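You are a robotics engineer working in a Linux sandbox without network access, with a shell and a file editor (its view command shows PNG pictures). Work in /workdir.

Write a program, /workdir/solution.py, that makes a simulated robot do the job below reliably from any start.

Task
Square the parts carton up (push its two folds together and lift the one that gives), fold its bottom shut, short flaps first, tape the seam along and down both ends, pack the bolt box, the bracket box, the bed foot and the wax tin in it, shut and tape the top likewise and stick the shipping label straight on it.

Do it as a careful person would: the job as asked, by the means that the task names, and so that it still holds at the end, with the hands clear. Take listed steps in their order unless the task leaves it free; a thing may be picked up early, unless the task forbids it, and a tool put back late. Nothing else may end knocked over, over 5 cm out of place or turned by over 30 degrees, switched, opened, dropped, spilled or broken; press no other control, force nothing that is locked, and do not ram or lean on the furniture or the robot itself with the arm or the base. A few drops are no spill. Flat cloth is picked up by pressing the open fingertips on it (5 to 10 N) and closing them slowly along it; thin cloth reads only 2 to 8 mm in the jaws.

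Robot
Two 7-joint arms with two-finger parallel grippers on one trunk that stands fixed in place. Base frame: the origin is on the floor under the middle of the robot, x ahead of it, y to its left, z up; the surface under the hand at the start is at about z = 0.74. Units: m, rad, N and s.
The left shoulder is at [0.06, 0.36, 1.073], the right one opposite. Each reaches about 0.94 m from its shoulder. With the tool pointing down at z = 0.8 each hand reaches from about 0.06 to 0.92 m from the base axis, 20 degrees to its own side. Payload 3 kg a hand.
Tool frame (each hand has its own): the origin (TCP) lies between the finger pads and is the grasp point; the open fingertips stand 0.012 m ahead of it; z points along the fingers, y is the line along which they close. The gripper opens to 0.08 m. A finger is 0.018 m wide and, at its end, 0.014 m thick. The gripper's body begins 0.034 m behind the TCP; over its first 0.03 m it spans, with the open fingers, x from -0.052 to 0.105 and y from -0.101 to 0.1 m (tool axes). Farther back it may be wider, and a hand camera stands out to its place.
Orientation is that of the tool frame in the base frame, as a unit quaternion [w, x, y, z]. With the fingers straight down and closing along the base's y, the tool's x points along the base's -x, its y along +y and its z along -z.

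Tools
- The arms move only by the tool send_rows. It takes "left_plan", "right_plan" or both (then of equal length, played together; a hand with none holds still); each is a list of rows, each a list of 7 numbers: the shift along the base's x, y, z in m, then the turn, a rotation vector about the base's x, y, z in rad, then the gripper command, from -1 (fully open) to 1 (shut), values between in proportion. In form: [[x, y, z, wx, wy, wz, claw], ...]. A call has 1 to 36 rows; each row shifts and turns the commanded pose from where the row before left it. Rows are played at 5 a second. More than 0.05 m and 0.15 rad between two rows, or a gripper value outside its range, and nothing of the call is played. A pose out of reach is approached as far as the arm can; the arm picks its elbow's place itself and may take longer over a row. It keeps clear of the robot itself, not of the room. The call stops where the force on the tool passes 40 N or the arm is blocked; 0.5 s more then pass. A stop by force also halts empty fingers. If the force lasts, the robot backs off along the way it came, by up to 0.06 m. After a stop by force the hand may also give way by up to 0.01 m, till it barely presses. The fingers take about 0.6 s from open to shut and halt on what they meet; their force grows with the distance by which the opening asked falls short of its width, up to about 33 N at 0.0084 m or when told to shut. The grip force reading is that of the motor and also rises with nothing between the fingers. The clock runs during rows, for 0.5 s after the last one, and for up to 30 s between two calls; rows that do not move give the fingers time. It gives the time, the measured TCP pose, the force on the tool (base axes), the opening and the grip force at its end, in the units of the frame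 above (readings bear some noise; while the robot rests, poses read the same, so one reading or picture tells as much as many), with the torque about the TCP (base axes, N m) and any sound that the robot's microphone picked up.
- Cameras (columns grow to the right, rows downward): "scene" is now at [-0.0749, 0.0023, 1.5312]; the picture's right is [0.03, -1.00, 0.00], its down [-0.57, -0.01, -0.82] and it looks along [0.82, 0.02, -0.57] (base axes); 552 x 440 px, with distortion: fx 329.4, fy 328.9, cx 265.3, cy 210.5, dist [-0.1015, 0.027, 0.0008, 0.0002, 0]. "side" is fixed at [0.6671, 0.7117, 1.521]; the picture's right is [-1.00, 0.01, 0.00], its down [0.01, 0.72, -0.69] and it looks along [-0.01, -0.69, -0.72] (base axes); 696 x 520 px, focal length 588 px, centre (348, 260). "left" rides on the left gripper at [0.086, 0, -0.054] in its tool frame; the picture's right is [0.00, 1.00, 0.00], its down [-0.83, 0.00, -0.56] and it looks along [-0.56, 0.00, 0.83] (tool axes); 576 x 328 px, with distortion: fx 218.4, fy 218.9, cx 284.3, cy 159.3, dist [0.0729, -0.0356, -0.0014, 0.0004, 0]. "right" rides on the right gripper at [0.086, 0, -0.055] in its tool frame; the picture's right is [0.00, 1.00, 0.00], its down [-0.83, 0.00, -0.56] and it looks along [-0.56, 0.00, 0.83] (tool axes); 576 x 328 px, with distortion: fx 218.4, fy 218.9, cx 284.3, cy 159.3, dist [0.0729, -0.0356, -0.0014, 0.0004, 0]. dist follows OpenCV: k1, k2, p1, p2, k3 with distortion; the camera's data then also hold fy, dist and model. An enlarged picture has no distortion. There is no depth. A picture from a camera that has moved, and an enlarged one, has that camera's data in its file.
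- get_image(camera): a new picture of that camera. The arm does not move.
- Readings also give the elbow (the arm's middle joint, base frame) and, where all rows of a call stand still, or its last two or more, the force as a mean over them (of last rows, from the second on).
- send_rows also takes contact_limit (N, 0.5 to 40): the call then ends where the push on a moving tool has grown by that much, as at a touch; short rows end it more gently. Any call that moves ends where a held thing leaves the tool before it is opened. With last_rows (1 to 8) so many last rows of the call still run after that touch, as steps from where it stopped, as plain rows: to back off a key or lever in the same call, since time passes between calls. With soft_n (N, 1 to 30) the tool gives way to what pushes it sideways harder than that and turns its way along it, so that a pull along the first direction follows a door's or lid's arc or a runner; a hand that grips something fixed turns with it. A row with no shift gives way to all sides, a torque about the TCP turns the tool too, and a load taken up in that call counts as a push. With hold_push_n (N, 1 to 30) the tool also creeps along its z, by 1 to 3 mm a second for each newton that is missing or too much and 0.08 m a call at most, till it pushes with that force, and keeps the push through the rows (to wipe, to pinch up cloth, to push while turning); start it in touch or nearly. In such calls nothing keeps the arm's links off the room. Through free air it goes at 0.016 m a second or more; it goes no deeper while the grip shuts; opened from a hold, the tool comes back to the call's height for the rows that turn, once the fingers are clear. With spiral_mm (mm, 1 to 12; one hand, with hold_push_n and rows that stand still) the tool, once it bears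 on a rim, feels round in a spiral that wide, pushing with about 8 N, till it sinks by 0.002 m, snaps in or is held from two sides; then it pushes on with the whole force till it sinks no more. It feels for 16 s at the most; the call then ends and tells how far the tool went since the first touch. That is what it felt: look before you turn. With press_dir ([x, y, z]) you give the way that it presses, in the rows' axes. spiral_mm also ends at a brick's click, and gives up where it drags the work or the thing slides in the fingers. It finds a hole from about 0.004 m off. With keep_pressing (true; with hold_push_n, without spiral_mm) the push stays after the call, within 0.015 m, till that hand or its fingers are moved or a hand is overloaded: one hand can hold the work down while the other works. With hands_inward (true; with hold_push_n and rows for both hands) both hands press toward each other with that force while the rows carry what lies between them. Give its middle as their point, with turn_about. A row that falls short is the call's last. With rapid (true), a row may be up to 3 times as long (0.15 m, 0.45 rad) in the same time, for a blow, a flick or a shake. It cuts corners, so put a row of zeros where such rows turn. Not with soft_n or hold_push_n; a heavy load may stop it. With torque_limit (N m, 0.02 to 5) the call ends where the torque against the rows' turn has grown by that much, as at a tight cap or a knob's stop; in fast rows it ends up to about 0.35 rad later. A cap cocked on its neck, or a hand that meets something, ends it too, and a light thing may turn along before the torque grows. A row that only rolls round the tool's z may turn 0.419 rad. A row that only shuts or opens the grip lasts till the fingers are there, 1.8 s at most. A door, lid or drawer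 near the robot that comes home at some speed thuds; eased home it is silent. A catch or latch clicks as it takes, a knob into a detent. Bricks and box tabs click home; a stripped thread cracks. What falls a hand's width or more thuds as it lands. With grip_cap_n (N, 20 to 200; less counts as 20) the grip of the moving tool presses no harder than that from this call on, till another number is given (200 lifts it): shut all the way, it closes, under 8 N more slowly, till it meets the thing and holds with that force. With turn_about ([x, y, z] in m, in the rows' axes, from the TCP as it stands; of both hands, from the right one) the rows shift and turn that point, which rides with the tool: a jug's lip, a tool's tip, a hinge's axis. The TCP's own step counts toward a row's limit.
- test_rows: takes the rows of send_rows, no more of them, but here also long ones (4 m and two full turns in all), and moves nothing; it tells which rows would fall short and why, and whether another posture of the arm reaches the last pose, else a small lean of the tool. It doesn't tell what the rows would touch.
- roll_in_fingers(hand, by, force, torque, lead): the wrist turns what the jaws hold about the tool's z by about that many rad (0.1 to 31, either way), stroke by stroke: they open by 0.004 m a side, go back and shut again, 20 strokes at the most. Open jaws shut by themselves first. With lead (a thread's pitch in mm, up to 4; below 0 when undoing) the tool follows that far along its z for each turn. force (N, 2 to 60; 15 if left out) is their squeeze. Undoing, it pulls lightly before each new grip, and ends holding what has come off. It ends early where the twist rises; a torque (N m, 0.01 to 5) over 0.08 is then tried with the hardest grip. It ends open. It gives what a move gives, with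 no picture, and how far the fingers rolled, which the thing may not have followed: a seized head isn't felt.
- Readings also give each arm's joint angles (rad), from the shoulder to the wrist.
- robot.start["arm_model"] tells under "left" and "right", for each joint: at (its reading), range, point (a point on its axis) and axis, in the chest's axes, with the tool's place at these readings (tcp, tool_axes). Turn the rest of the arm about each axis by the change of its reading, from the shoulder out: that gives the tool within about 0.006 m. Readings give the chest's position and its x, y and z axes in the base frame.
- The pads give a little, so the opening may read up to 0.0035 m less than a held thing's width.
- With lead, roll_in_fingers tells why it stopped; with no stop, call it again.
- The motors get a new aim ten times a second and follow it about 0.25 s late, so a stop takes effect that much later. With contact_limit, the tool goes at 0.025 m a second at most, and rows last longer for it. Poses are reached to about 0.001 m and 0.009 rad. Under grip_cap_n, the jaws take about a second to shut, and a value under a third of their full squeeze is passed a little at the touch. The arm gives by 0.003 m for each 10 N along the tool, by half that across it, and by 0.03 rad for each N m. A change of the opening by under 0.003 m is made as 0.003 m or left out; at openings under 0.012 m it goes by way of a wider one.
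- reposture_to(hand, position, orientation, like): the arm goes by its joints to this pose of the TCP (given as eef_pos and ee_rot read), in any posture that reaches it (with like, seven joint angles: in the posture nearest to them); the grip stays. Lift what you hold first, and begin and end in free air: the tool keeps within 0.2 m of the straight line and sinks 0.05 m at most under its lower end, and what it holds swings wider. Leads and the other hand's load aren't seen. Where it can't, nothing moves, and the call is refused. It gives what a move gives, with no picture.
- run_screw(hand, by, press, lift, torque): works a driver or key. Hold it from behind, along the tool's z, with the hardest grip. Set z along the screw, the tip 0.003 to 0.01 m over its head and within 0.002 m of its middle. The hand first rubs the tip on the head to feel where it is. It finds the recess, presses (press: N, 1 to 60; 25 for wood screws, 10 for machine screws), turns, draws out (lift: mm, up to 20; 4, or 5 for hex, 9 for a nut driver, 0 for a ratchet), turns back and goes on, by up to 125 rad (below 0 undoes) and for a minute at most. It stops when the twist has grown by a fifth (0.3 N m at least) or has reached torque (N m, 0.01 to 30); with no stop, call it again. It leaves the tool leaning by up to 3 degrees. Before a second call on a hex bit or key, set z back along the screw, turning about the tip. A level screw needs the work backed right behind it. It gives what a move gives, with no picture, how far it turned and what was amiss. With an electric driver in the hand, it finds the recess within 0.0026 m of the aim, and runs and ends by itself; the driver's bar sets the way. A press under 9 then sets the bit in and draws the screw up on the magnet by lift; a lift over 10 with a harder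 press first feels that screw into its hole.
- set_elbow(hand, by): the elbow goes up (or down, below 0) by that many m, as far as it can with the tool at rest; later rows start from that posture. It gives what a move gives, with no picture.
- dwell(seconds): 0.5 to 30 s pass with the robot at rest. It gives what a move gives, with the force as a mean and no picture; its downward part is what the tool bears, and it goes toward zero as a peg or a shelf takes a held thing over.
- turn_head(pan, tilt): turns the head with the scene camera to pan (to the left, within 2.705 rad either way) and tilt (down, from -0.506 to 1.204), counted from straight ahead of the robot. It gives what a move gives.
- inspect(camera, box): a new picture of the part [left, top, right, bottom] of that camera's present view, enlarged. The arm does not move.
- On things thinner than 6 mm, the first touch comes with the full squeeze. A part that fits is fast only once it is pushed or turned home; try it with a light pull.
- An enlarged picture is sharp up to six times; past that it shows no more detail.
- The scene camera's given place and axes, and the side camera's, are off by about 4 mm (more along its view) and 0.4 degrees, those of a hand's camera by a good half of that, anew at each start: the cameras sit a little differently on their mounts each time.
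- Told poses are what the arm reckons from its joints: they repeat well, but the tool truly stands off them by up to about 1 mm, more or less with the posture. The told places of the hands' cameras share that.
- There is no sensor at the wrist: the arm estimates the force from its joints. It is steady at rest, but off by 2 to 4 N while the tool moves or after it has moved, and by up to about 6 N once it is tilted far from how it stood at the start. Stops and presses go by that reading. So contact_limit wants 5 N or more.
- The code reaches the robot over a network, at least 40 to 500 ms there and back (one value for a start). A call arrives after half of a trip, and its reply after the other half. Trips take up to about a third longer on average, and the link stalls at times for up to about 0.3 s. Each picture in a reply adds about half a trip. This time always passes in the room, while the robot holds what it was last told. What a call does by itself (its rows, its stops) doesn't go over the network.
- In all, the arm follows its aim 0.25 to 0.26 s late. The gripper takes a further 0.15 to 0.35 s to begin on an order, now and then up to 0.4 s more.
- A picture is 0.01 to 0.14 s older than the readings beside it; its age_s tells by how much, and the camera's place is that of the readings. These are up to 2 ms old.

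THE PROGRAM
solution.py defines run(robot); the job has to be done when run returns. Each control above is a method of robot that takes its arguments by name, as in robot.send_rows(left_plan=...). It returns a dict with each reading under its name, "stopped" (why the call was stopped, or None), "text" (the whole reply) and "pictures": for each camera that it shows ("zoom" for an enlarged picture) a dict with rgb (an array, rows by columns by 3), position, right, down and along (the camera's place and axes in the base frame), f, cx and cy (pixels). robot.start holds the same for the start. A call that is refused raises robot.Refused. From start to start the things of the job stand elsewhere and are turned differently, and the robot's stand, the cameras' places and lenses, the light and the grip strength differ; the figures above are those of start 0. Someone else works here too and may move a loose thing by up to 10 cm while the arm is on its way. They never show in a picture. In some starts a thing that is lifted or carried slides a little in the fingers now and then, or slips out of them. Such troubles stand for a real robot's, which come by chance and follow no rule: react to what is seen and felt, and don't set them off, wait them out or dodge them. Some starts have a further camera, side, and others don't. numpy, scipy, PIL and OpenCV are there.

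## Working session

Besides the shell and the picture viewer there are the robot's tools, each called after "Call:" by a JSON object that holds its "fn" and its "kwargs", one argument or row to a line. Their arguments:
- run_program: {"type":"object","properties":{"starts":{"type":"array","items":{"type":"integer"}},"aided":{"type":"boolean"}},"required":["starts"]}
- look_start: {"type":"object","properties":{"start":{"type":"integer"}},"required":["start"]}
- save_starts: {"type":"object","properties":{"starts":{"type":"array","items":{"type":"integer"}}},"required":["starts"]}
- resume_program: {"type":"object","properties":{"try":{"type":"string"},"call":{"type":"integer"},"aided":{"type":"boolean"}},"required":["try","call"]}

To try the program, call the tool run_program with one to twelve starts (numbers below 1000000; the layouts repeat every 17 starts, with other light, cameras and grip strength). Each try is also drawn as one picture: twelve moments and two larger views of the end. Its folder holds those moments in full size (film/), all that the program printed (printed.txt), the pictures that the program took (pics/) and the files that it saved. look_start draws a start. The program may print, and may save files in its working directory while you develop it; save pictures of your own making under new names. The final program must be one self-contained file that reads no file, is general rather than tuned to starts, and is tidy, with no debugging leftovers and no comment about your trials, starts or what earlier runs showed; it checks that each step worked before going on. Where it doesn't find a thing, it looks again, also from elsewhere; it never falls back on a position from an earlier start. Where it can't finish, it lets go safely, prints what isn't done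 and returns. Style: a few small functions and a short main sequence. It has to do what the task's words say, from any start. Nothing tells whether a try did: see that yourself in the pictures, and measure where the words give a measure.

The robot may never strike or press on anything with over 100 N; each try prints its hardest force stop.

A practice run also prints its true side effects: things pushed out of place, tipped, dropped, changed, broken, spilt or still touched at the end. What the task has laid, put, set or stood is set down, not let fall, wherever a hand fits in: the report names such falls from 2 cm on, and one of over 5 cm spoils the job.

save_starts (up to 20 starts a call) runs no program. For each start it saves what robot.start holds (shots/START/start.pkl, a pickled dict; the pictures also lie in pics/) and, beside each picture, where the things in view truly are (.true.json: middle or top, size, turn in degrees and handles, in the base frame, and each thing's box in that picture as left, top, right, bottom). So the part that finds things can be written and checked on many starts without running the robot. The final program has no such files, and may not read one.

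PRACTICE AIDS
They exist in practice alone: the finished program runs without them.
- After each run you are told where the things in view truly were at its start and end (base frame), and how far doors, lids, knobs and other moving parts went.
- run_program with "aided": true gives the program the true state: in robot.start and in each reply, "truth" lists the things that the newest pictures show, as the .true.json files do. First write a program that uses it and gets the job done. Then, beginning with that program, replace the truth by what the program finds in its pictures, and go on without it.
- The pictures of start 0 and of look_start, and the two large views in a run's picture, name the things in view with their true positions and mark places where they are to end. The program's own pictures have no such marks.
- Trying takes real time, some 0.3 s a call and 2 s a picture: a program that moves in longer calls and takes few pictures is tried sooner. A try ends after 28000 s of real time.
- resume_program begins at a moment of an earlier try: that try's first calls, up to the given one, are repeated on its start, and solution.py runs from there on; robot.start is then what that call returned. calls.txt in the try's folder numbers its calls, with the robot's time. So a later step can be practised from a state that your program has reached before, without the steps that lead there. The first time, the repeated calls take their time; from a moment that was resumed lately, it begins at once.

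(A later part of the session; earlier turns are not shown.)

View /workdir/runs/058_start22/film.png

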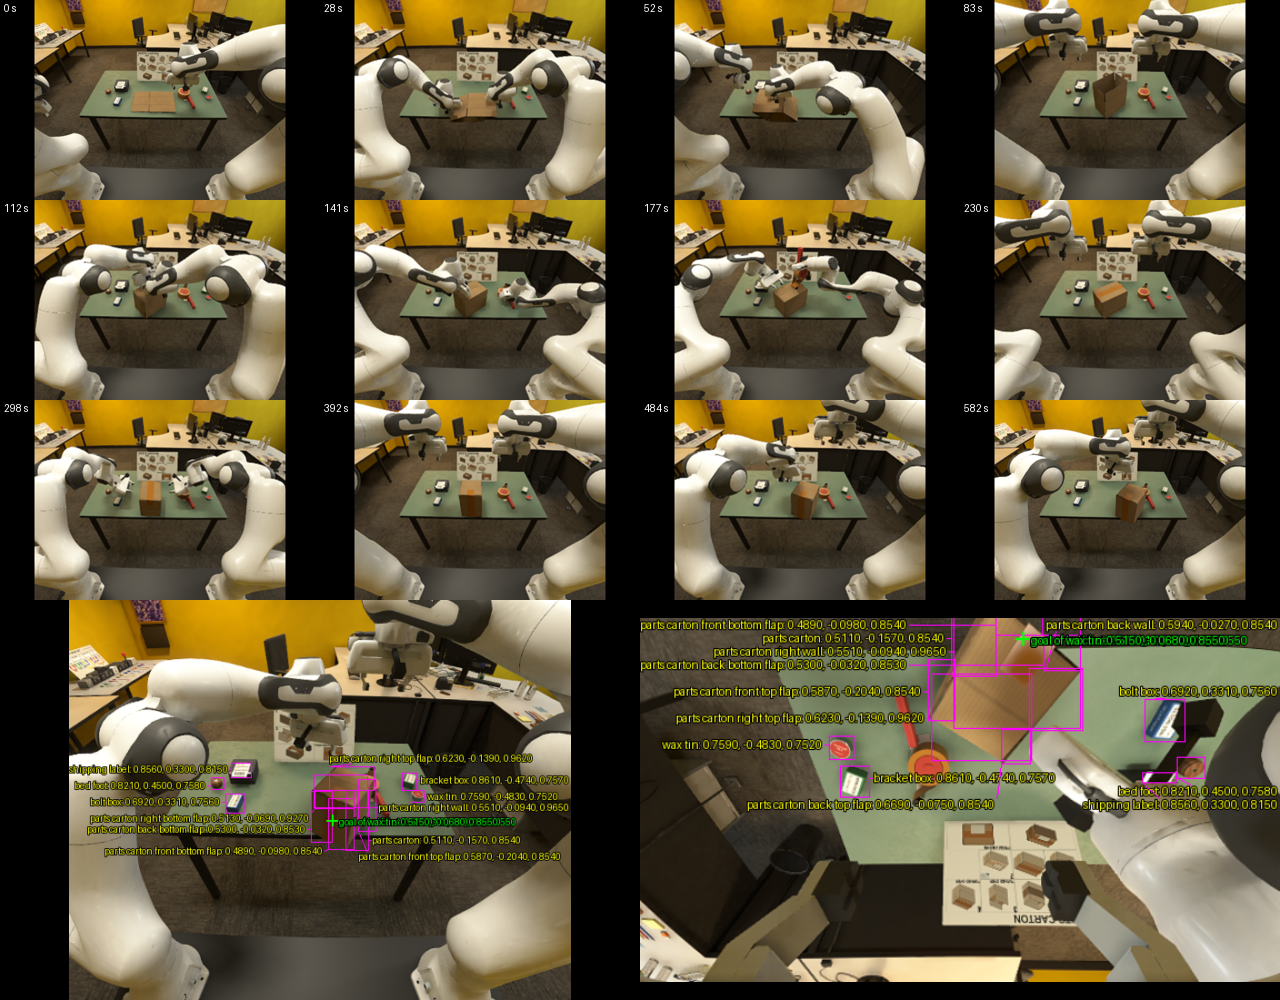

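```bash
cd /workdir; grep -h -E 'tape_along' runs/05[0-9]*/log.txt | awk '{m=1000;M=-1000;for(i=2;i<=NF;i++){if($i<m)m=$i;if($i>M)M=$i}; print m, M}' | sort -n | uniq -c | awk '{printf "%s..%s(%s) ", $2,$3,$1}'; echo; echo; grep -h -E 'tape_down' runs/05[0-9]*/log.txt | awk '{m=1000;split("3 4 7 8",k," ");for(j in k){if($(k[j])<m)m=$(k[j])}; print m}' | sort -n | tr '\n' ' '; echo; echo ==37; grep -v '^\.' runs/058_start37/log.txt | cut -c1-170 | tail -32
```

```text
-52..1(1) -44..-1(1) -41..-1(1) -41..11(1) -40..0(1) -40..8(1) -39..0(1) -39..13(1) -39..2(1) -38..-1(1) -37..-1(1) -37..-2(1) -37..-3(1) -37..0(2) -37..6(1) -36..0(3) -36..2(1) -36..5(1) -35..0(2) -34..0(2) -34..2(1) -33..0(1) -32..-2(1) -32..0(3) -32..1(2) -32..2(1) -31..0(1) -30..0(1) -30..1(1) -29..0(1) -28..-1(1) -28..1(1) -27..-1(1) -25..0(2) -24..0(1) -23..0(3) -22..-1(1) -22..0(1) -21..0(1) -21..1(1) -20..0(1) -18..0(2) -17..0(2) -17..2(1) -16..0(1) -16..1(1) -15..0(1) -14..1(1) -12..1(1) -7..20(1) -6..3(1) -5..0(1) -5..19(1) -5..2(2) -4..12(2) -4..15(1) -4..2(2) -4..22(1) -4..4(1) -3..0(1) -3..1(1) -3..19(1) -3..2(1) -2..10(1) -2..12(1) -2..14(1) -2..17(1) -2..2(1) -2..3(1) -1..15(1) -1..17(1) -0.19..-0.01(1) -0.17..-0.02(1) 0.48..0.58(1) 24..51(1) 32..53(1) 34..54(1) 35..52(1) 35..56(2) 36..52(1) 36..54(1) 37..50(1) 37..54(1) 37..57(3) 37..58(1) 38..51(3) 39..55(1) 39..57(1) 40..48(1) 41..53(1) 41..55(1) 41..57(1) 42..54(1) 42..55(1) 42..57(1) 43..51(2) 43..54(1) 43..55(1) 44..51(1) 44..53(2) 44..54(1) 44..57(1) 45..51(3) 45..52(4) 45..53(1) 45..54(1) 45..55(1) 45..57(1) 47..53(1) 47..55(1) 47..56(2) 48..55(1) 48..56(1) 48..57(2) 48..58(1) 49..56(1) 49..57(2) 

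0 0.41 30 32 34 34 34 35 36 37 38 39 39 40 40 41 41 42 43 43 44 45 45 45 45 45 46 46 47 47 48 48 48 49 50 51 
==37
279.7 #128 L16 turn x0.655 y0.047 ya-53 DN lo90 sh94 sk-2
   saw DN lo90 sh95 e-2,2,1.0
   tape_along 44 49 50 49 50 50 51 51 51 50
310.6 #138 L17 turn x0.657 y0.042 ya-1 UP lo1 sh0 sk-2
   saw DN lo90 sh95 e-1,1,0.6
   tape_along 2 0 1 0 0 0 -4 -3 1 -1
   saw UP lo2 sh2 e-2,1,0.5
327.6 #147 L18 spread x0.662 y0.039 ya-45 UP lo1 sh0 sk-2
   saw UP lo2 sh2 e-2,-1,1.4
348.0 #154 L19 spread x0.661 y0.037 ya-44 UP lo-64 sh0 sk-2
   saw UP lo-61 sh2 e-2,2,0.2
362.5 #161 L20 spread x0.656 y0.042 ya-44 UP lo-64 sh-42 sk-2
   saw UP lo-61 sh-40 e-1,2,0.0
   saw UP lo-61 sh-40 e0,2,0.0
   grasp bolt box l y-138>-134 d25>25 roll0 r15 to [0.678 0.067 0.778]
370.7 #163 L21 packbol*  | bolt box 0.781,0.507,0.756 y41 t0
   near bolt box moved -1,6,0 e-27.0,-21.5,0.2
393.1 #174 L22 packbol x0.580 y-0.080 ya-43 UP lo-63 sh-42 sk-2 | bolt box 0.662,0.056,0.756 y46 t0
   changed [0.21 0.26]
   saw UP lo-57 sh-42 e-2,3,0.2
!  SNAG Snag missed the flap
411.3 #185 L23 packbol x0.583 y-0.076 ya-45 UP lo-50 sh-42 sk-2
   changed [0.21 0.29]
   saw UP lo-37 sh-40 e-3,1,-0.1
428.1 #194 L24 packbol x0.666 y0.043 ya-45 UP lo-45 sh-42 sk-2 | bolt box 0.729,0.151,0.756 y45 t0
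   changed [0.   0.01]
   saw UP lo-59 sh-36 e-2,4,-0.2
431.6 #197 L25 packbol x0.666 y0.043 ya-45 UP lo-45 sh-42 sk-2
433.7 #200 L26 packbol x0.666 y0.042 ya-45 UP lo-45 sh-42 sk-2
436.2 #203 L27 packbol x0.666 y0.043 ya-45 UP lo-45 sh-42 sk-2
439.1 #206 L28 packbol x0.666 y0.042 ya-45 UP lo-45 sh-42 sk-2
! EXC Failed('cannot find the bolt box') [('complete', 1640), ('complete', 1486), ('logged', 1638), ('pack', 1604), ('pack', 1452), ('survey', 1282)]
```

View /workdir/runs/058_start37/film.png

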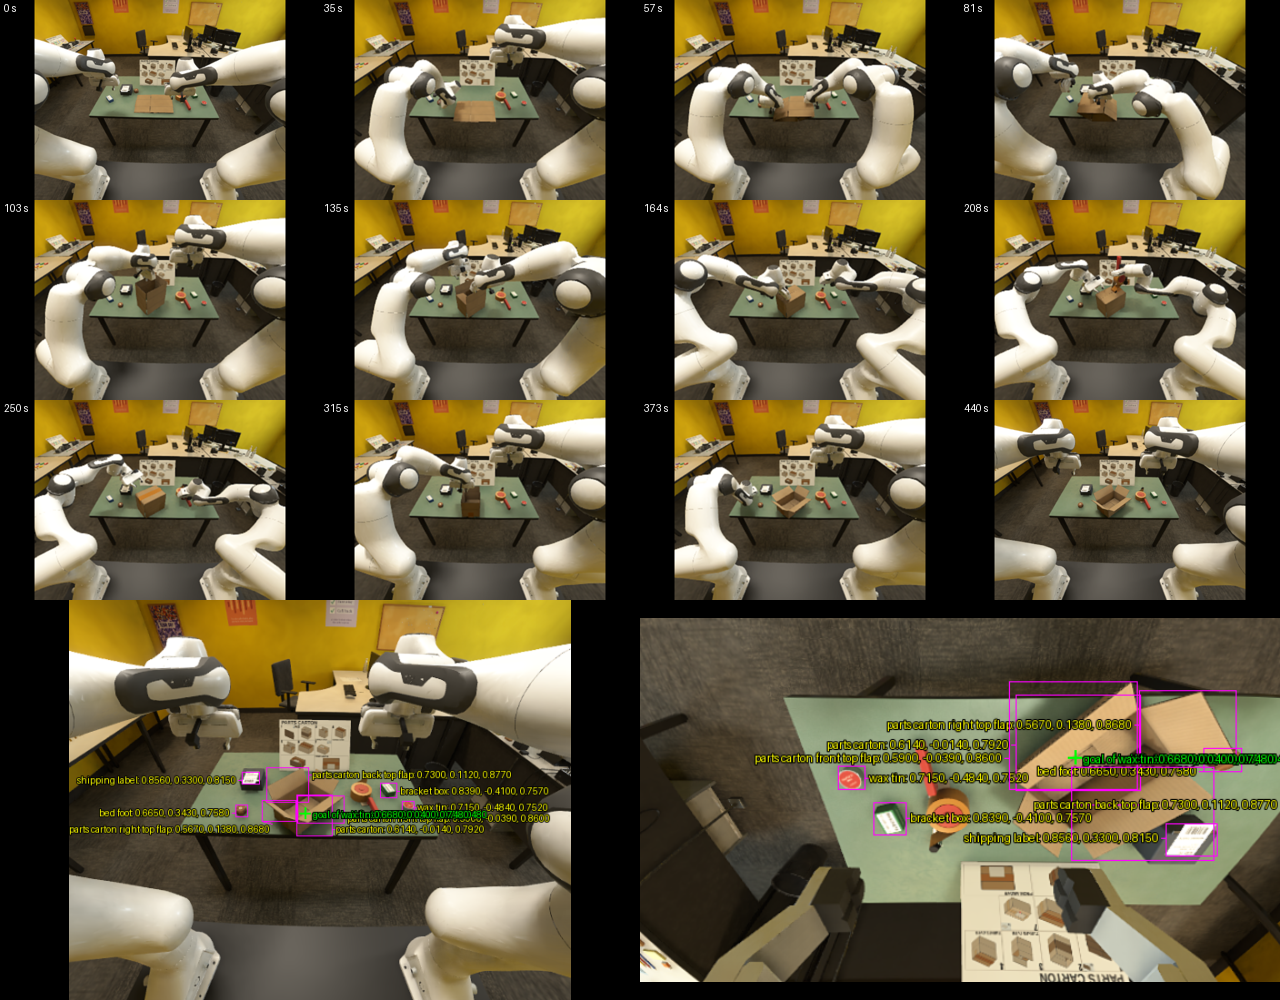

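```bash
cd /workdir; sed -n '/L20 spread/,/L22/p' runs/058_start37/log.txt | cut -c1-170; echo == 38; sed -n '/#30[0-9]/,$p' runs/058_start38/log.txt | grep -v -E 'saw|tape_along' | cut -c1-150 | head -90
```

```text
362.5 #161 L20 spread x0.656 y0.042 ya-44 UP lo-64 sh-42 sk-2
   saw UP lo-61 sh-40 e-1,2,0.0
   saw UP lo-61 sh-40 e0,2,0.0
   grasp bolt box l y-138>-134 d25>25 roll0 r15 to [0.678 0.067 0.778]
.370.7 #162 move_item/tr l F-2,1,0 e-1,6,-0 g80.1
370.7 #163 L21 packbol*  | bolt box 0.781,0.507,0.756 y41 t0
   near bolt box moved -1,6,0 e-27.0,-21.5,0.2
.372.5 #164 carry l F-1,0,0 e-1,5,-1 g80.1
.375.4 #165 carry/gr l F-1,1,-1 e-1,5,-1 g47.5
.376.4 #166 carry l F-1,-1,-2 e-1,5,-1 g47.5
.380.7 #167 carry/tr l F-1,0,-3 e-2,5,-1 g47.5
.382.7 #168 carry l F-1,0,-2 e-2,5,-1 g47.5
.386.0 #170 carry/gr l F0,0,1 e-1,1,0 g67.5
393.1 #174 L22 packbol x0.580 y-0.080 ya-43 UP lo-63 sh-42 sk-2 | bolt box 0.662,0.056,0.756 y46 t0
== 38
.656.4 #300 lay_tape/pr r F1,1,6 e2,-2,5 g22.5
   felt wall 9.7
.661.5 #302 lay_tape r F-1,-1,-7 e0,-1,-0 g21.9
.665.8 #304 lay_tape r F-1,1,-6 e-1,-1,0 g21.9
.669.9 #306 lay_tape r F-1,0,-6 e1,-1,-0 g21.9
.672.3 #308 lay_tape/pr r F-2,1,-6 e0,-1,-0 g21.9
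.673.2 #309 lay_tape/pr r F-2,0,-7 e1,-0,-0 g21.9
.674.0 #310 lay_tape/pr r F-2,0,-6 e0,0,-1 g21.9
.674.9 #311 lay_tape/pr r F-1,1,-7 e1,-0,0 g21.9
.675.7 #312 lay_tape/pr r F-2,2,-7 e0,-0,-0 g21.9
.677.6 #313 lay_tape r F-2,-2,-6 e0,-1,0 g21.9
!  STOP lay_tape 914 call 314 stopped in row 19 (left hand): the held thing left the tool; the commanded pose is now the measured one
.684.1 #315 back_off/gr l F-1,-1,0 e0,0,-0 g69.6
.688.0 #317 put_gun_back r F-1,0,-7 e-0,-0,-1 g21.9
.701.5 #321 put_gun_back/gr r F0,-1,-3 e1,-2,2 g59.9
!  SNAG Snag stopped in row 19 (left hand): the held thing left the tool; the commanded pose is now the measured one
.705.4 #323 back_off/gr l F0,-1,0 e-0,-0,-1 g79.6
.708.7 #325 back_off/gr r F-2,2,-1 e0,-1,-0 g79.9
.716.2 #327 home/tr r F1,-2,-1 e2,-3,-1 g79.9
722.5 #331 L43 tape x0.754 y0.098 ya-30 UP lo40 sh96 sk-3 | bolt box 0.765,0.127,0.759 y-120 t0 | bracket box 0.767,0.129,0.792 y61 t0 | bed foot 0.73
!  FALLEN red tape gun 0 x0.831 y-0.263 ya9
727.9 #333 L44 tape* x0.754 y0.098 ya-30 UP lo40 sh93 sk-3 | red tape gun 0.827,-0.263,0.769 y10 t0
   near red tape gun moved -5,-2,0 e-1.7,-1.3,-1.0
.731.9 #335 grip_handle/gr r F-1,1,-1 e0,-0,1 g22.0
.737.8 #337 hang_and_lay/tr r F0,0,-6 e0,0,1 g22.0
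.743.4 #338 hang_and_lay r F-2,-1,5 e0,0,3 g22.0
.746.1 #339 hang_and_lay/gr r F-1,-1,0 e0,-0,3 g59.9
750.6 #343 L45 tape x0.754 y0.098 ya-30 UP lo40 sh96 sk-3
.757.9 #346 hold_shut l F-1,1,7 e1,-0,4 g79.4
.758.9 #347 hold_shut/pr l F-2,0,13 e1,-0,7 g78.4
.759.8 #348 hold_shut/pr l F-5,1,21 e1,-0,11 g78.4
765.8 #351 L46 tape* x0.754 y0.098 ya-30 UP lo90 sh93 sk-3 | red tape gun 0.774,-0.270,0.769 y10 t0
   near red tape gun moved 2,-2,0 e3.5,-0.5,-0.2
.770.4 #353 grip_handle/gr r F0,1,-1 e0,-1,-1 g21.9
772.1 #355 L47 tape* x0.755 y0.098 ya-30 UP lo90 sh93 sk-3
   hold al0.1 ac-0.6 up-4.1 sag0.0 true al-3.0 y-0.7 sag0.2 gap 21.9
.778.5 #356 lift_gun r F-1,1,-7 e1,-1,-0 g21.9
780.1 #358 L48 tape* x0.755 y0.098 ya-30 UP lo90 sh93 sk-3 | red tape gun 0.771,-0.246,0.953 y-23 t90
   hold al-0.5 ac-0.6 up-4.1 sag0.0 true al-3.2 y-0.8 sag0.3 gap 21.9
!  STOP lay_tape 905 call 360 a hand fell short of its aim
!.785.2 #360 lay_tape r F-4,1,-7 e0,0,0 g21.9 right hand out of reach, approached as far as the arm can: row 11 (row 11: the arm is stretched; sho
.786.9 #361 back_off/gr l F-5,1,21 e1,-0,11 g78.8
.792.5 #363 put_gun_back r F0,-2,-8 e0,0,-1 g21.9
.802.9 #365 put_gun_back r F0,-1,-6 e-1,-1,-0 g21.9
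.806.8 #367 put_gun_back/gr r F0,0,-2 e-0,-1,-0 g59.9
!  SNAG Snag a hand fell short of its aim
.810.5 #369 back_off/gr l F-2,0,-2 e1,-0,-0 g79.6
.814.0 #371 back_off/gr r F-1,1,0 e-0,-1,-0 g79.9
829.1 #377 L49 tape x0.754 y0.099 ya-30 UP lo44 sh96 sk-3
.836.5 #380 hold_shut l F-1,-1,6 e0,-0,4 g79.3
.837.5 #381 hold_shut/pr l F-2,1,13 e0,0,7 g78.5
.838.4 #382 hold_shut/pr l F-4,0,20 e0,0,11 g78.5
844.2 #385 L50 tape* x0.754 y0.099 ya-30 UP lo90 sh93 sk-3 | red tape gun 0.765,-0.273,0.769 y9 t0
   near red tape gun moved -1,-2,0 e3.3,-0.5,0.0
.848.8 #387 grip_handle/gr r F-1,1,1 e-1,-0,-1 g22.0
850.4 #389 L51 tape* x0.754 y0.099 ya-30 UP lo90 sh93 sk-3
   hold al0.7 ac-0.7 up-3.8 sag0.0 true al-2.4 y-0.9 sag0.1 gap 21.9
!  STOP lift_gun 864 call 390 stopped in row 23 (right hand): the held thing left the tool; the commanded pose is now the measured one
.857.5 #391 back_off/gr l F-4,1,8 e1,-0,15 g79.7
.859.3 #392 back_off l F-2,0,-2 e1,-0,10 g79.6
!  SNAG Snag stopped in row 23 (right hand): the held thing left the tool; the commanded pose is now the measured one
.860.8 #393 back_off/gr l F-2,0,-2 e1,-0,10 g79.6
.862.5 #394 back_off l F-1,1,-2 e1,0,10 g79.6
.864.3 #395 back_off/gr r F-2,0,-2 e0,0,-0 g20.0
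.870.3 #397 home/tr l F-1,-1,-2 e1,1,10 g79.6
877.8 #401 L52 tape x0.754 y0.099 ya-30 UP lo44 sh96 sk-3
!  FALLEN red tape gun 0 x0.782 y-0.157 ya-80
891.5 #406 L53 tape x0.754 y0.099 ya-30 UP lo44 sh96 sk-3
!  FALLEN red tape gun 0 x0.785 y-0.217 ya-80
898.7 #408 L54 tape* x0.754 y0.099 ya-30 UP lo44 sh93 sk-3 | red tape gun 0.785,-0.213,0.769 y-81 t0
   near red tape gun moved 0,8,0 e0.5,4.5,1.5
.902.7 #410 grip_handle/gr r F-1,0,-2 e0,-0,-1 g22.0
.910.4 #412 hang_and_lay/tr r F-1,-3,-5 e0,1,-1 g21.9
.919.1 #414 hang_and_lay/gr r F-1,0,-1 e1,-0,2 g59.9
929.1 #419 L55 tape x0.754 y0.099 ya-30 UP lo44 sh96 sk-3
.936.0 #422 hold_shut l F0,0,9 e1,-1,4 g79.3
.937.0 #423 hold_shut/pr l F-2,1,16 e1,-1,7 g78.5
.937.9 #424 hold_shut/pr l F-4,2,22 e1,-1,11 g78.5
943.9 #427 L56 tape* x0.754 y0.099 ya-30 UP lo90 sh93 sk-3 | red tape gun 0.779,-0.271,0.769 y10 t0
   near red tape gun moved 1,0,0 e4.3,0.5,-1.0
.948.2 #429 grip_handle/gr r F-1,0,-1 e-1,0,0 g21.9
949.9 #431 L57 tape* x0.754 y0.099 ya-30 UP lo90 sh93 sk-3
   hold al-0.5 ac-0.7 up-4.3 sag0.0 true al-3.0 y-0.3 sag-0.3 gap 21.9
.956.2 #432 lift_gun r F-2,4,-7 e-0,-1,0 g21.9
957.8 #434 L58 tape* x0.754 y0.099 ya-30 UP lo90 sh93 sk-3 | red tape gun 0.769,-0.245,0.954 y-25 t90
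   hold al-0.5 ac-0.7 up-4.3 sag-0.2 true al-3.2 y-0.4 sag-0.2 gap 21.9
!  STOP lay_tape 905 call 436 a hand fell short of its aim
!.962.5 #436 lay_tape r F-1,0,-8 e0,0,0 g21.9 right hand out of reach, approached as far as the arm can: row 12 (row 12: the arm is stretched; sho
.964.0 #437 back_off/gr l F-5,3,23 e1,-1,11 g78.8
.969.3 #439 put_gun_back r F-2,1,-6 e0,-0,-0 g21.9
```

```bash
cd /workdir; cat dev/pv.py; ls runs/058_start3[0178]/L*.pkl | sed 's/.*start//' | awk -F/ '{a[$1]=$2} END{for(k in a)print k,a[k]}'; for s in 30 31; do echo == $s; tail -22 runs/058_start$s/log.txt | cut -c1-150; done
```

```text
import sys,pickle,cv2,numpy as np,glob
# pv.py cols  run:Lnn:cam ...
cols=int(sys.argv[1]); T=[]
for a in sys.argv[2:]:
    r,l,cams=a.split(':'); f=sorted(glob.glob(f'/workdir/runs/{r}/L{int(l):02d}_*.pkl'))[0]; P=pickle.load(open(f,'rb'))[0]
    for c in cams:
        im=cv2.resize(P[{'l':'left','r':'right','s':'scene'}[c]]['rgb'][:,:,::-1],(576,328)).copy(); cv2.putText(im,a[:-len(cams)]+c,(3,12),0,0.45,(0,255,255)); T.append(im)
T+=[np.zeros_like(T[0])]*(-len(T)%cols)
cv2.imwrite('/tmp/m.png',np.vstack([np.hstack(T[i:i+cols]) for i in range(0,len(T),cols)]))
30 L15_tape.pkl
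31 L38_tape.pkl
37 L28_packbol.pkl
38 L81_tape.pkl
== 30
   hold al0.9 ac-1.9 up2.0 sag0.0 true al-0.1 y-0.8 sag0.0 gap 22.1
.218.6 #90 lift_gun r F-4,0,-6 e0,-2,-1 g21.8
220.5 #92 L14 tape* x0.658 y0.045 ya-48 DN lo90 sh95 sk-2 | red tape gun 0.770,-0.247,0.950 y-25 t90
   hold al0.9 ac-1.9 up2.0 sag-0.2 true al-0.3 y-1.4 sag-0.5 gap 21.8
.224.4 #93 lay_tape r F-4,-1,-5 e1,-2,-0 g21.8
.226.1 #94 lay_tape/pr r F0,-2,-5 e1,-4,-1 g21.8
.227.2 #95 lay_tape/pr r F0,-4,-5 e1,-4,-1 g21.8
   felt wall -6.1
.229.7 #96 lay_tape r F-1,-4,-6 e1,-4,-1 g21.8
.232.4 #97 lay_tape r F-4,-2,-7 e-0,-1,-1 g21.8
!  STOP lay_tape 909 call 99 stopped in row 7 (right hand): the held thing left the tool; the commanded pose is now the measured one
.238.5 #100 back_off/gr l F0,0,2 e1,-1,11 g79.4
.240.4 #101 back_off l F0,-1,-1 e1,0,10 g79.4
!  SNAG Snag stopped in row 7 (right hand): the held thing left the tool; the commanded pose is now the measured one
.242.1 #102 back_off/gr l F-1,-1,-1 e1,-0,10 g79.4
.244.0 #103 back_off l F0,-1,-1 e1,-1,10 g79.4
.247.1 #104 back_off/gr r F-4,0,-3 e-1,0,0 g19.8
.252.9 #106 home/tr l F1,-1,-1 e1,-1,11 g79.4
260.7 #110 L15 tape x0.658 y0.045 ya-48 DN lo90 sh95 sk-2
   saw DN lo90 sh155 e-2,2,-0.8
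!  FALLEN red tape gun 0 x1.014 y-0.266 ya123
! EXC Failed('no hand gets at the fallen tape gun') [('complete', 1640), ('complete', 1486), ('logged', 1638), ('tape', 1406), ('restore_gun', 1388), 
== 31
   tape_along -8 -4 -8 -44 -37 -6 -8 -1 -3 -1
.589.3 #258 hold_shut l F0,0,11 e0,-0,5 g79.7
.590.4 #259 hold_shut/pr l F-2,4,16 e1,0,7 g78.7
.591.3 #260 hold_shut/pr l F-3,5,23 e1,0,11 g78.7
597.9 #263 L35 tape* x0.657 y0.043 ya-43 UP lo90 sh93 sk-2
   near red tape gun moved 2,-1,0 e4.3,0.5,0.0
.602.8 #265 grip_handle/gr r F0,0,0 e-1,0,0 g21.9
604.5 #267 L36 tape* x0.657 y0.043 ya-43 UP lo90 sh93 sk-2
   hold al-0.8 ac1.5 up-9.6 sag0.0 true al-3.6 y0.0 sag0.0 gap 21.9
!  STOP lift_gun 864 call 268 stopped in row 17 (right hand): the held thing left the tool; the commanded pose is now the measured one
.610.6 #269 back_off/gr l F-2,2,10 e1,-0,14 g79.8
.612.2 #270 back_off l F0,0,0 e2,0,10 g80.0
!  SNAG Snag stopped in row 17 (right hand): the held thing left the tool; the commanded pose is now the measured one
.613.7 #271 back_off/gr l F0,0,1 e2,-0,10 g80.0
.615.4 #272 back_off l F-1,0,0 e1,0,10 g80.0
.617.2 #273 back_off/gr r F2,-1,-1 e0,0,-0 g20.0
.624.1 #275 home/tr l F-2,1,0 e0,-1,11 g80.0
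631.8 #279 L37 tape x0.657 y0.044 ya-43 UP lo44 sh92 sk-2
   saw UP lo48 sh97 e4,-3,1.4
635.3 #282 L38 tape x0.657 y0.044 ya-43 UP lo44 sh92 sk-2 | red tape gun 0.819,-0.027,0.767 y44 t176
!  FALLEN red tape gun 1 x0.819 y-0.028 ya45
! EXC Failed('no hand gets at the fallen tape gun') [('complete', 1640), ('complete', 1486), ('logged', 1638), ('tape', 1406), ('restore_gun', 1388), 
```

```bash
cd /workdir; sed -n '/#27[0-9] L/,/#30[2] /p' runs/058_start38/log.txt | cut -c1-260 | tail -32; sed -n 300,318p runs/058_start38/calls.txt | cut -c1-200; python3 dev/pv.py 2 058_start30:15:lr 058_start31:38:lr 058_start38:42:r 058_start38:43:r
```

```text
614.5 #275 L39 shut x0.660 y0.045 ya-45 UP lo37 sh93 sk-3
   saw UP lo40 sh95 e-5,-0,-0.5
   saw UP lo40 sh95 e-5,-0,-0.5
   saw UP lo90 sh95 e-2,2,0.2
   tape_along -9 -7 -11 -32 -16 -6 -12 0 -1 -1
.622.5 #278 hold_shut l F0,0,8 e1,-1,4 g79.7
.623.6 #279 hold_shut/pr l F0,2,16 e1,-0,7 g78.8
.624.4 #280 hold_shut/pr l F-2,4,24 e1,-0,11 g78.8
630.4 #283 L40 tape* x0.660 y0.045 ya-45 UP lo90 sh93 sk-3
   near red tape gun moved 1,-1,-1 e3.3,-0.3,0.0
.634.8 #285 grip_handle/gr r F0,0,-2 e-0,-0,-0 g21.9
636.5 #287 L41 tape* x0.660 y0.045 ya-45 UP lo90 sh93 sk-3
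   hold al1.3 ac-0.7 up-4.1 sag0.0 true al-1.9 y-0.4 sag-0.1 gap 21.9
.642.8 #288 lift_gun r F-1,0,-6 e-1,-1,-0 g21.9
644.4 #290 L42 tape* x0.660 y0.045 ya-45 UP lo90 sh93 sk-3 | red tape gun 0.769,-0.246,0.951 y-24 t90
   hold al0.9 ac-0.7 up-4.1 sag0.2 true al-1.2 y-0.3 sag-0.0 gap 21.9
.649.0 #292 lay_tape r F3,1,6 e1,-1,6 g23.5
.650.5 #293 lay_tape/pr r F1,2,5 e1,-1,5 g22.9
.651.3 #294 lay_tape/pr r F2,2,6 e1,-0,5 g22.8
.652.2 #295 lay_tape/pr r F2,1,6 e2,-1,6 g22.6
.653.0 #296 lay_tape/pr r F4,1,6 e2,-1,5 g22.6
.653.9 #297 lay_tape/pr r F1,2,6 e1,-1,5 g22.5
.654.7 #298 lay_tape/pr r F2,1,7 e2,-1,5 g22.5
.655.6 #299 lay_tape/pr r F1,1,6 e2,-2,5 g22.5
.656.4 #300 lay_tape/pr r F1,1,6 e2,-2,5 g22.5
   felt wall 9.7
.661.5 #302 lay_tape r F-1,-1,-7 e0,-1,-0 g21.9
300 656.4 s send_rows
301 659.0 s send_rows
302 661.5 s send_rows
303 663.5 s set_elbow
304 665.8 s send_rows
305 667.2 s set_elbow
306 669.9 s send_rows
307 671.3 s set_elbow
308 672.3 s send_rows
309 673.2 s send_rows
310 674.0 s send_rows
311 674.9 s send_rows
312 675.7 s send_rows
313 677.6 s send_rows
314 682.2 s send_rows
315 684.1 s send_rows
316 685.8 s send_rows
317 688.0 s send_rows
318 689.4 s set_elbow
```

View /tmp/m.png

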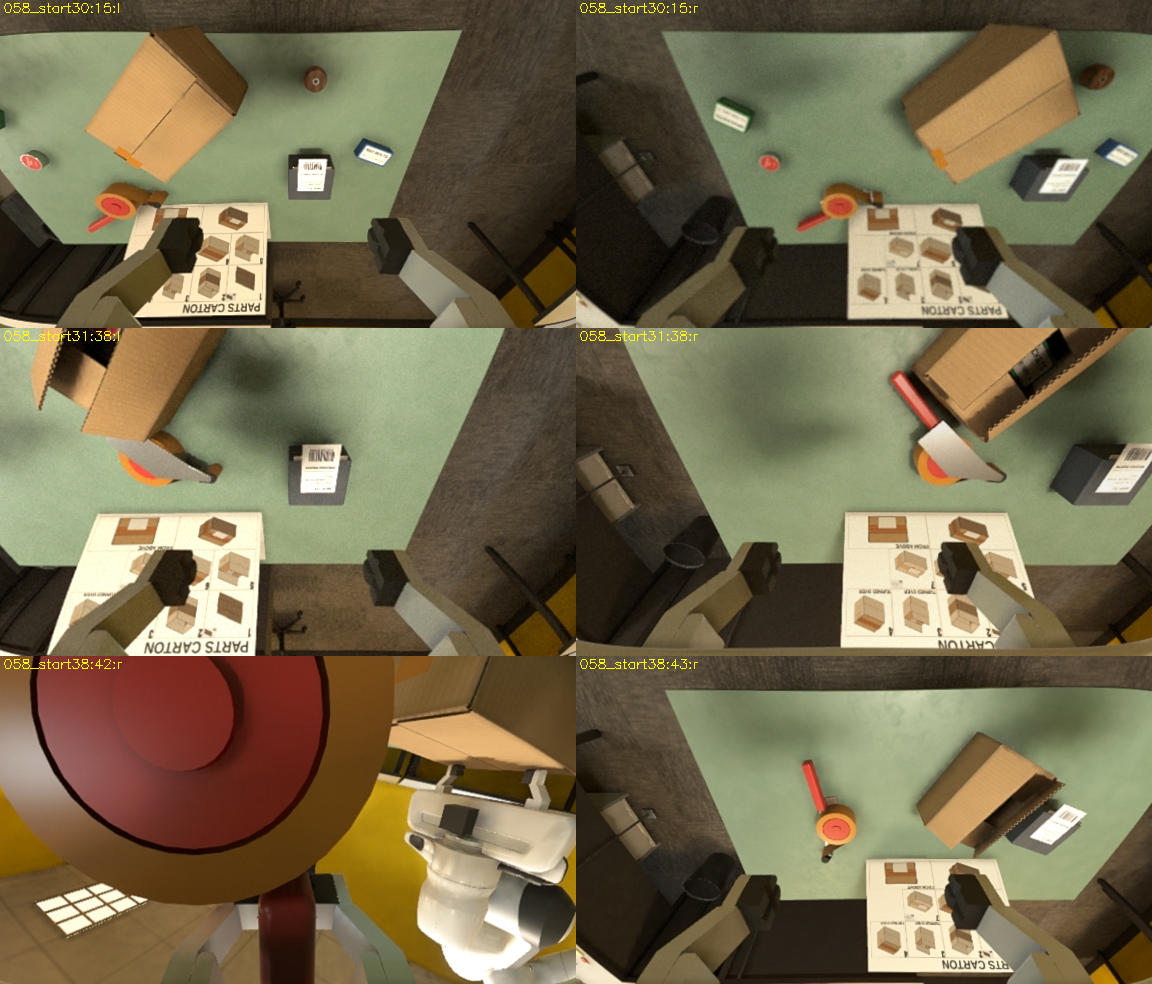

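```bash
cd /workdir; echo == 36; sed -n '/#31[2-9]/,/#365/p' runs/058_start36/log.txt | grep -v -E 'saw|tape_along|back_off' | cut -c1-140 | head -44; echo == 34; sed -n '/label\*/,$p' runs/058_start34/log.txt | cut -c1-150 | tail -16; echo == 39;  sed -n '/ label /,$p' runs/058_start39/log.txt | grep -v -E '^\.|saw' | cut -c1-170; echo == 23; sed -n '1,/#40/p' runs/058_start23/log.txt | cut -c1-150 | tail -22
```

```text
== 36
.646.9 #312 lay_tape/pr r F-3,3,-5 e-4,1,-0 g21.9
   felt wall 1.6
.649.0 #313 lay_tape r F-3,3,-4 e-3,1,-1 g21.9
.651.8 #314 lay_tape r F-9,10,2 e-8,5,4 g22.2
.652.9 #315 lay_tape r F0,0,-5 e-2,-0,-0 g21.9
!  STOP put_gun_back 933 call 320 stopped in row 11 (right hand): the force on the tool passed its limit at 45 N (the readings are from afte
!  SNAG Snag stopped in row 11 (right hand): the force on the tool passed its limit at 45 N (the readings are from after the stop); the comm
684.4 #330 L40 tape x0.658 y0.047 ya-47 UP lo90 sh93 sk-2 | bolt box 0.674,0.065,0.759 y-137 t0 | bracket box 0.677,0.069,0.792 y-137 t0 | b
!  FALLEN red tape gun 3 x0.717 y-0.159 ya145
701.2 #335 L41 tape x0.658 y0.064 ya-47 UP lo90 sh93 sk-2 | bolt box 0.674,0.083,0.759 y-137 t0 | bracket box 0.677,0.087,0.792 y-136 t0 | b
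!  FALLEN red tape gun 3 x0.729 y-0.078 ya-166
719.9 #340 L42 tape x0.640 y0.112 ya-57 UP lo90 sh93 sk-2 | bolt box 0.658,0.127,0.759 y-147 t0 | bracket box 0.662,0.131,0.792 y-146 t0 | b
!  FALLEN red tape gun 3 x0.708 y-0.014 ya-161
735.2 #345 L43 tape x0.636 y0.125 ya-59 UP lo90 sh93 sk-2 | bolt box 0.655,0.140,0.759 y-149 t0 | bracket box 0.660,0.143,0.792 y-148 t0 | b
!  FALLEN red tape gun 0 x0.670 y-0.025 ya-99
!  STOP nudge 1114 call 347 stopped in row 7 (right hand): the force on the tool passed its limit at 40 N (the readings are from after the s
!  SNAG Snag stopped in row 7 (right hand): the force on the tool passed its limit at 40 N (the readings are from after the stop); the comma
755.5 #354 L44 tape x0.636 y0.125 ya-59 UP lo90 sh93 sk-2
!  FALLEN red tape gun 0 x0.656 y-0.029 ya-78
!  STOP nudge 1114 call 356 stopped in row 7 (right hand): the force on the tool passed its limit at 40 N (the readings are from after the s
!  SNAG Snag stopped in row 7 (right hand): the force on the tool passed its limit at 40 N (the readings are from after the stop); the comma
776.4 #363 L45 tape x0.636 y0.125 ya-59 UP lo90 sh93 sk-2
!  FALLEN red tape gun 0 x0.675 y-0.025 ya-108
!  STOP nudge 1114 call 365 stopped in row 7 (right hand): the force on the tool passed its limit at 40 N (the readings are from after the s
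!  SNAG Snag stopped in row 7 (right hand): the force on the tool passed its limit at 40 N (the readings are from after the stop); the comma
796.8 #372 L46 tape x0.636 y0.125 ya-59 UP lo90 sh93 sk-2
!  FALLEN red tape gun 0 x0.655 y-0.031 ya-73
!  STOP nudge 1114 call 374 stopped in row 7 (right hand): the force on the tool passed its limit at 40 N (the readings are from after the s
!  SNAG Snag stopped in row 7 (right hand): the force on the tool passed its limit at 40 N (the readings are from after the stop); the comma
.816.7 #379 home/tr l F0,0,0 e0,0,3 g80.1
816.7 #381 L47 tape x0.636 y0.125 ya-59 UP lo90 sh93 sk-2
!  FALLEN red tape gun 0 x0.657 y-0.029 ya-76
.835.5 #384 home/tr l F-1,1,0 e0,0,3 g80.1
835.5 #386 L48 tape x0.636 y0.125 ya-59 UP lo90 sh93 sk-2
!  FALLEN red tape gun 0 x0.762 y-0.212 ya-152
.849.1 #389 home/tr l F-1,0,-1 e0,0,3 g80.1
849.1 #391 L49 tape x0.636 y0.125 ya-59 UP lo90 sh93 sk-2
!  FALLEN red tape gun 0 x0.702 y-0.273 ya-153
854.6 #393 L50 tape* x0.636 y0.125 ya-59 UP lo90 sh91 sk-2 | red tape gun 0.705,-0.272,0.769 y-152 t0
   near red tape gun moved -4,0,0 e-6.9,-0.7,-1.0
.858.2 #395 grip_handle/gr r F0,-2,-1 e-2,-1,-2 g22.2
.867.7 #397 hang_and_lay/tr r F1,0,-4 e-1,-1,-3 g21.9
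.876.0 #399 hang_and_lay/gr r F0,0,0 e-1,-1,0 g60.0
.877.2 #400 hang_and_lay r F3,-1,0 e-1,-1,-3 g60.0
== 34
848.1 #375 L46 label* x0.664 y0.044 ya-46 UP lo90 sh93 sk-3
   near shipping label moved -4,9,2 e-8.9,6.3,2.0
.851.9 #377 take_label/gr l F-2,2,12 e-0,-0,4 g2.3
855.9 #379 L47 label* x0.664 y0.044 ya-46 UP lo90 sh93 sk-3 | shipping label 0.777,0.315,0.892 y-74 t47
!  STOP rub_down 1205 call 382 stopped in row 3 (left hand): the held thing left the tool; the commanded pose is now the measured one
!  SNAG Snag stopped in row 3 (left hand): the held thing left the tool; the commanded pose is now the measured one
.868.4 #383 back_off/gr l F-2,2,1 e0,0,-0 g19.9
.871.9 #385 back_off/gr r F2,2,-1 e0,-0,-0 g19.9
882.5 #390 L48 label x0.664 y0.044 ya-45 UP lo90 sh93 sk-3 | shipping label 0.640,0.000,0.845 y-136 t0
   saw UP lo90 sh95 e-2,-1,0.1
   near label on the carton moved 1,-17,-1 e-3.8,-0.9,-89.6
DONE t=882
== 39
832.3 #352 L46 label x0.663 y0.044 ya-43 UP lo90 sh94 sk-3
   near label on the carton None 
839.2 #355 L47 label* x0.663 y0.044 ya-43 UP lo90 sh94 sk-3
   near shipping label None 
!  SNAG Snag the shipping label is no longer there
854.8 #363 L48 label x0.663 y0.044 ya-43 UP lo90 sh94 sk-3
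   near label on the carton None 
862.4 #366 L49 label* x0.663 y0.044 ya-43 UP lo90 sh94 sk-3
   near shipping label None 
!  SNAG Snag the shipping label is no longer there
878.7 #374 L50 label x0.663 y0.044 ya-43 UP lo90 sh94 sk-3
   near label on the carton None 
886.2 #377 L51 label* x0.663 y0.044 ya-43 UP lo90 sh94 sk-3
   near shipping label None 
!  SNAG Snag the shipping label is no longer there
902.5 #385 L52 label x0.663 y0.044 ya-43 UP lo90 sh94 sk-3
   near label on the carton None 
909.6 #388 L53 label* x0.663 y0.044 ya-43 UP lo90 sh94 sk-3
   near shipping label moved 6,0,-1 e2.0,0.0,0.0
917.4 #392 L54 label* x0.663 y0.044 ya-43 UP lo90 sh94 sk-3 | shipping label 0.831,0.330,0.899 y-90 t48
968.4 #424 L55 label x0.663 y0.045 ya-43 UP lo90 sh94 sk-3 | shipping label 0.636,0.018,0.845 y-132 t0
   near label on the carton moved 0,-1,1 e-2.2,-1.5,89.6
DONE t=968
== 23
   near label on the carton None 
646.0 #291 L35 label* x0.644 y0.072 ya-46 UP lo90 sh93 sk-1
   near shipping label moved -4,4,-1 e-2.0,0.8,0.0
.649.5 #293 take_label/gr l F0,0,11 e-0,-1,5 g5.6
653.3 #295 L36 label* x0.644 y0.072 ya-46 UP lo90 sh93 sk-1 | shipping label 0.830,0.430,0.897 y-90 t47
.664.6 #299 rub_down/pr r F1,1,8 e1,-0,3 g0.0
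.665.5 #300 rub_down/pr r F0,0,14 e1,0,6 g0.0
.668.8 #303 rub_down/pr r F2,2,6 e1,1,3 g0.0
.669.6 #304 rub_down/pr r F3,3,14 e2,1,6 g0.0
.671.6 #305 stick_label/gr l F0,1,-2 e-1,-1,-2 g15.4
.678.7 #309 rub_down/pr r F2,2,6 e1,0,3 g0.0
.679.5 #310 rub_down/pr r F3,2,10 e2,1,5 g0.0
.682.8 #313 rub_down/pr r F2,1,6 e1,0,3 g0.0
.683.7 #314 rub_down/pr r F1,1,12 e1,1,6 g0.0
.687.0 #317 rub_down/pr r F2,3,7 e1,0,3 g0.0
.687.8 #318 rub_down/pr r F2,3,15 e2,1,6 g0.0
.691.2 #321 rub_down/pr r F3,2,6 e1,0,3 g0.0
.692.0 #322 rub_down/pr r F3,2,12 e1,0,6 g0.0
704.1 #328 L37 label x0.641 y0.074 ya-47 UP lo90 sh92 sk-1 | bolt box 0.664,0.093,0.759 y-135 t0 | bed foot 0.607,0.038,0.761 y139 t0 | wax tin 0.610,
   saw UP lo90 sh95 e-1,-4,0.2
   near label on the carton moved 3,-11,0 e-3.2,-5.8,88.2
DONE t=704
```

```bash
cd /workdir; python3 dev/pv.py 2 058_start39:47:l 058_start39:53:l 058_start36:40:r 058_start36:41:r 058_start36:43:r 058_start34:48:l; grep -n "#31[6-9]\|#32[0-9]" runs/058_start36/log.txt | cut -c1-120 | head; sed -n 316,322p runs/058_start36/calls.txt; grep -v -E 'saw|tape_' runs/058_start23/log.txt | sed -n 1,22p | cut -c1-130
```

```text
211:.655.6 #316 back_off/gr l F-2,1,3 e1,-1,12 g69.9
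214:.666.5 #321 back_off/gr l F-3,1,1 e-0,-0,-1 g80.1
215:.671.1 #324 back_off/gr r F-2,0,-2 e-0,0,0 g42.0
316 655.6 s send_rows
317 657.2 s send_rows
318 660.1 s send_rows
319 661.9 s set_elbow
320 664.8 s send_rows
321 666.5 s send_rows
322 668.1 s send_rows
  5.7 #4 L01 lay_out x0.724 y0.136 ya87 op0
  9.9 #7 L02 lay_out* x0.724 y0.136 ya87 op2
. 13.3 #8 slide_flat/bo l F-2,2,9 e0,-0,5 g0.0 r F-3,-1,14 e0,0,8 g0.0
. 15.4 #9 slide_flat/bo l F2,2,9 e2,1,6 g0.0 r F5,3,15 e3,1,8 g0.0
 19.8 #13 L03 lay_out x0.615 y0.111 ya90 op0
. 31.7 #15 break_open/bo l F-2,7,-2 e-0,3,0 g0.0 r F1,-6,1 e0,-4,0 g0.0
 38.2 #19 L04 square x0.615 y0.111 ya90 op0
. 47.0 #22 square_up l F-1,8,1 e0,3,0 g50.0 r F1,-7,2 e1,-6,0 g80.1
. 50.0 #23 square_up l F2,6,0 e1,2,1 g50.0 r F1,-4,2 e1,-3,1 g80.1
. 51.0 #24 square_up r F-2,-5,11 e1,-1,6 g79.4
. 56.0 #26 square_up r F1,-7,21 e3,-2,15 g79.4
!  STOP square_up 658 call 28 a hand fell short of its aim
!. 59.5 #28 square_up r F1,-6,21 e0,0,0 g79.4 right hand out of reach, approached as far as the arm can: row 1 (row 1: the arm is 
!  SNAG Snag a hand fell short of its aim
. 61.4 #29 back_off/gr l F1,-1,-1 e-0,1,0 g70.0
. 65.2 #31 back_off/gr r F2,-6,21 e0,0,-0 g79.8
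. 67.3 #32 back_off r F2,1,2 e-6,-4,-16 g80.1
. 71.7 #33 home/tr r F3,1,1 e-4,-2,-16 g80.1
 71.7 #35 L05 square x0.613 y0.200 ya90 op92
. 80.4 #38 pinch_card/gr l F-1,3,4 e1,0,-0 g3.2
. 88.3 #41 stand_up/gr l F0,1,-1 e0,1,-0 g49.7
. 92.1 #43 home/tr r F3,1,1 e-4,-2,-16 g80.1
```

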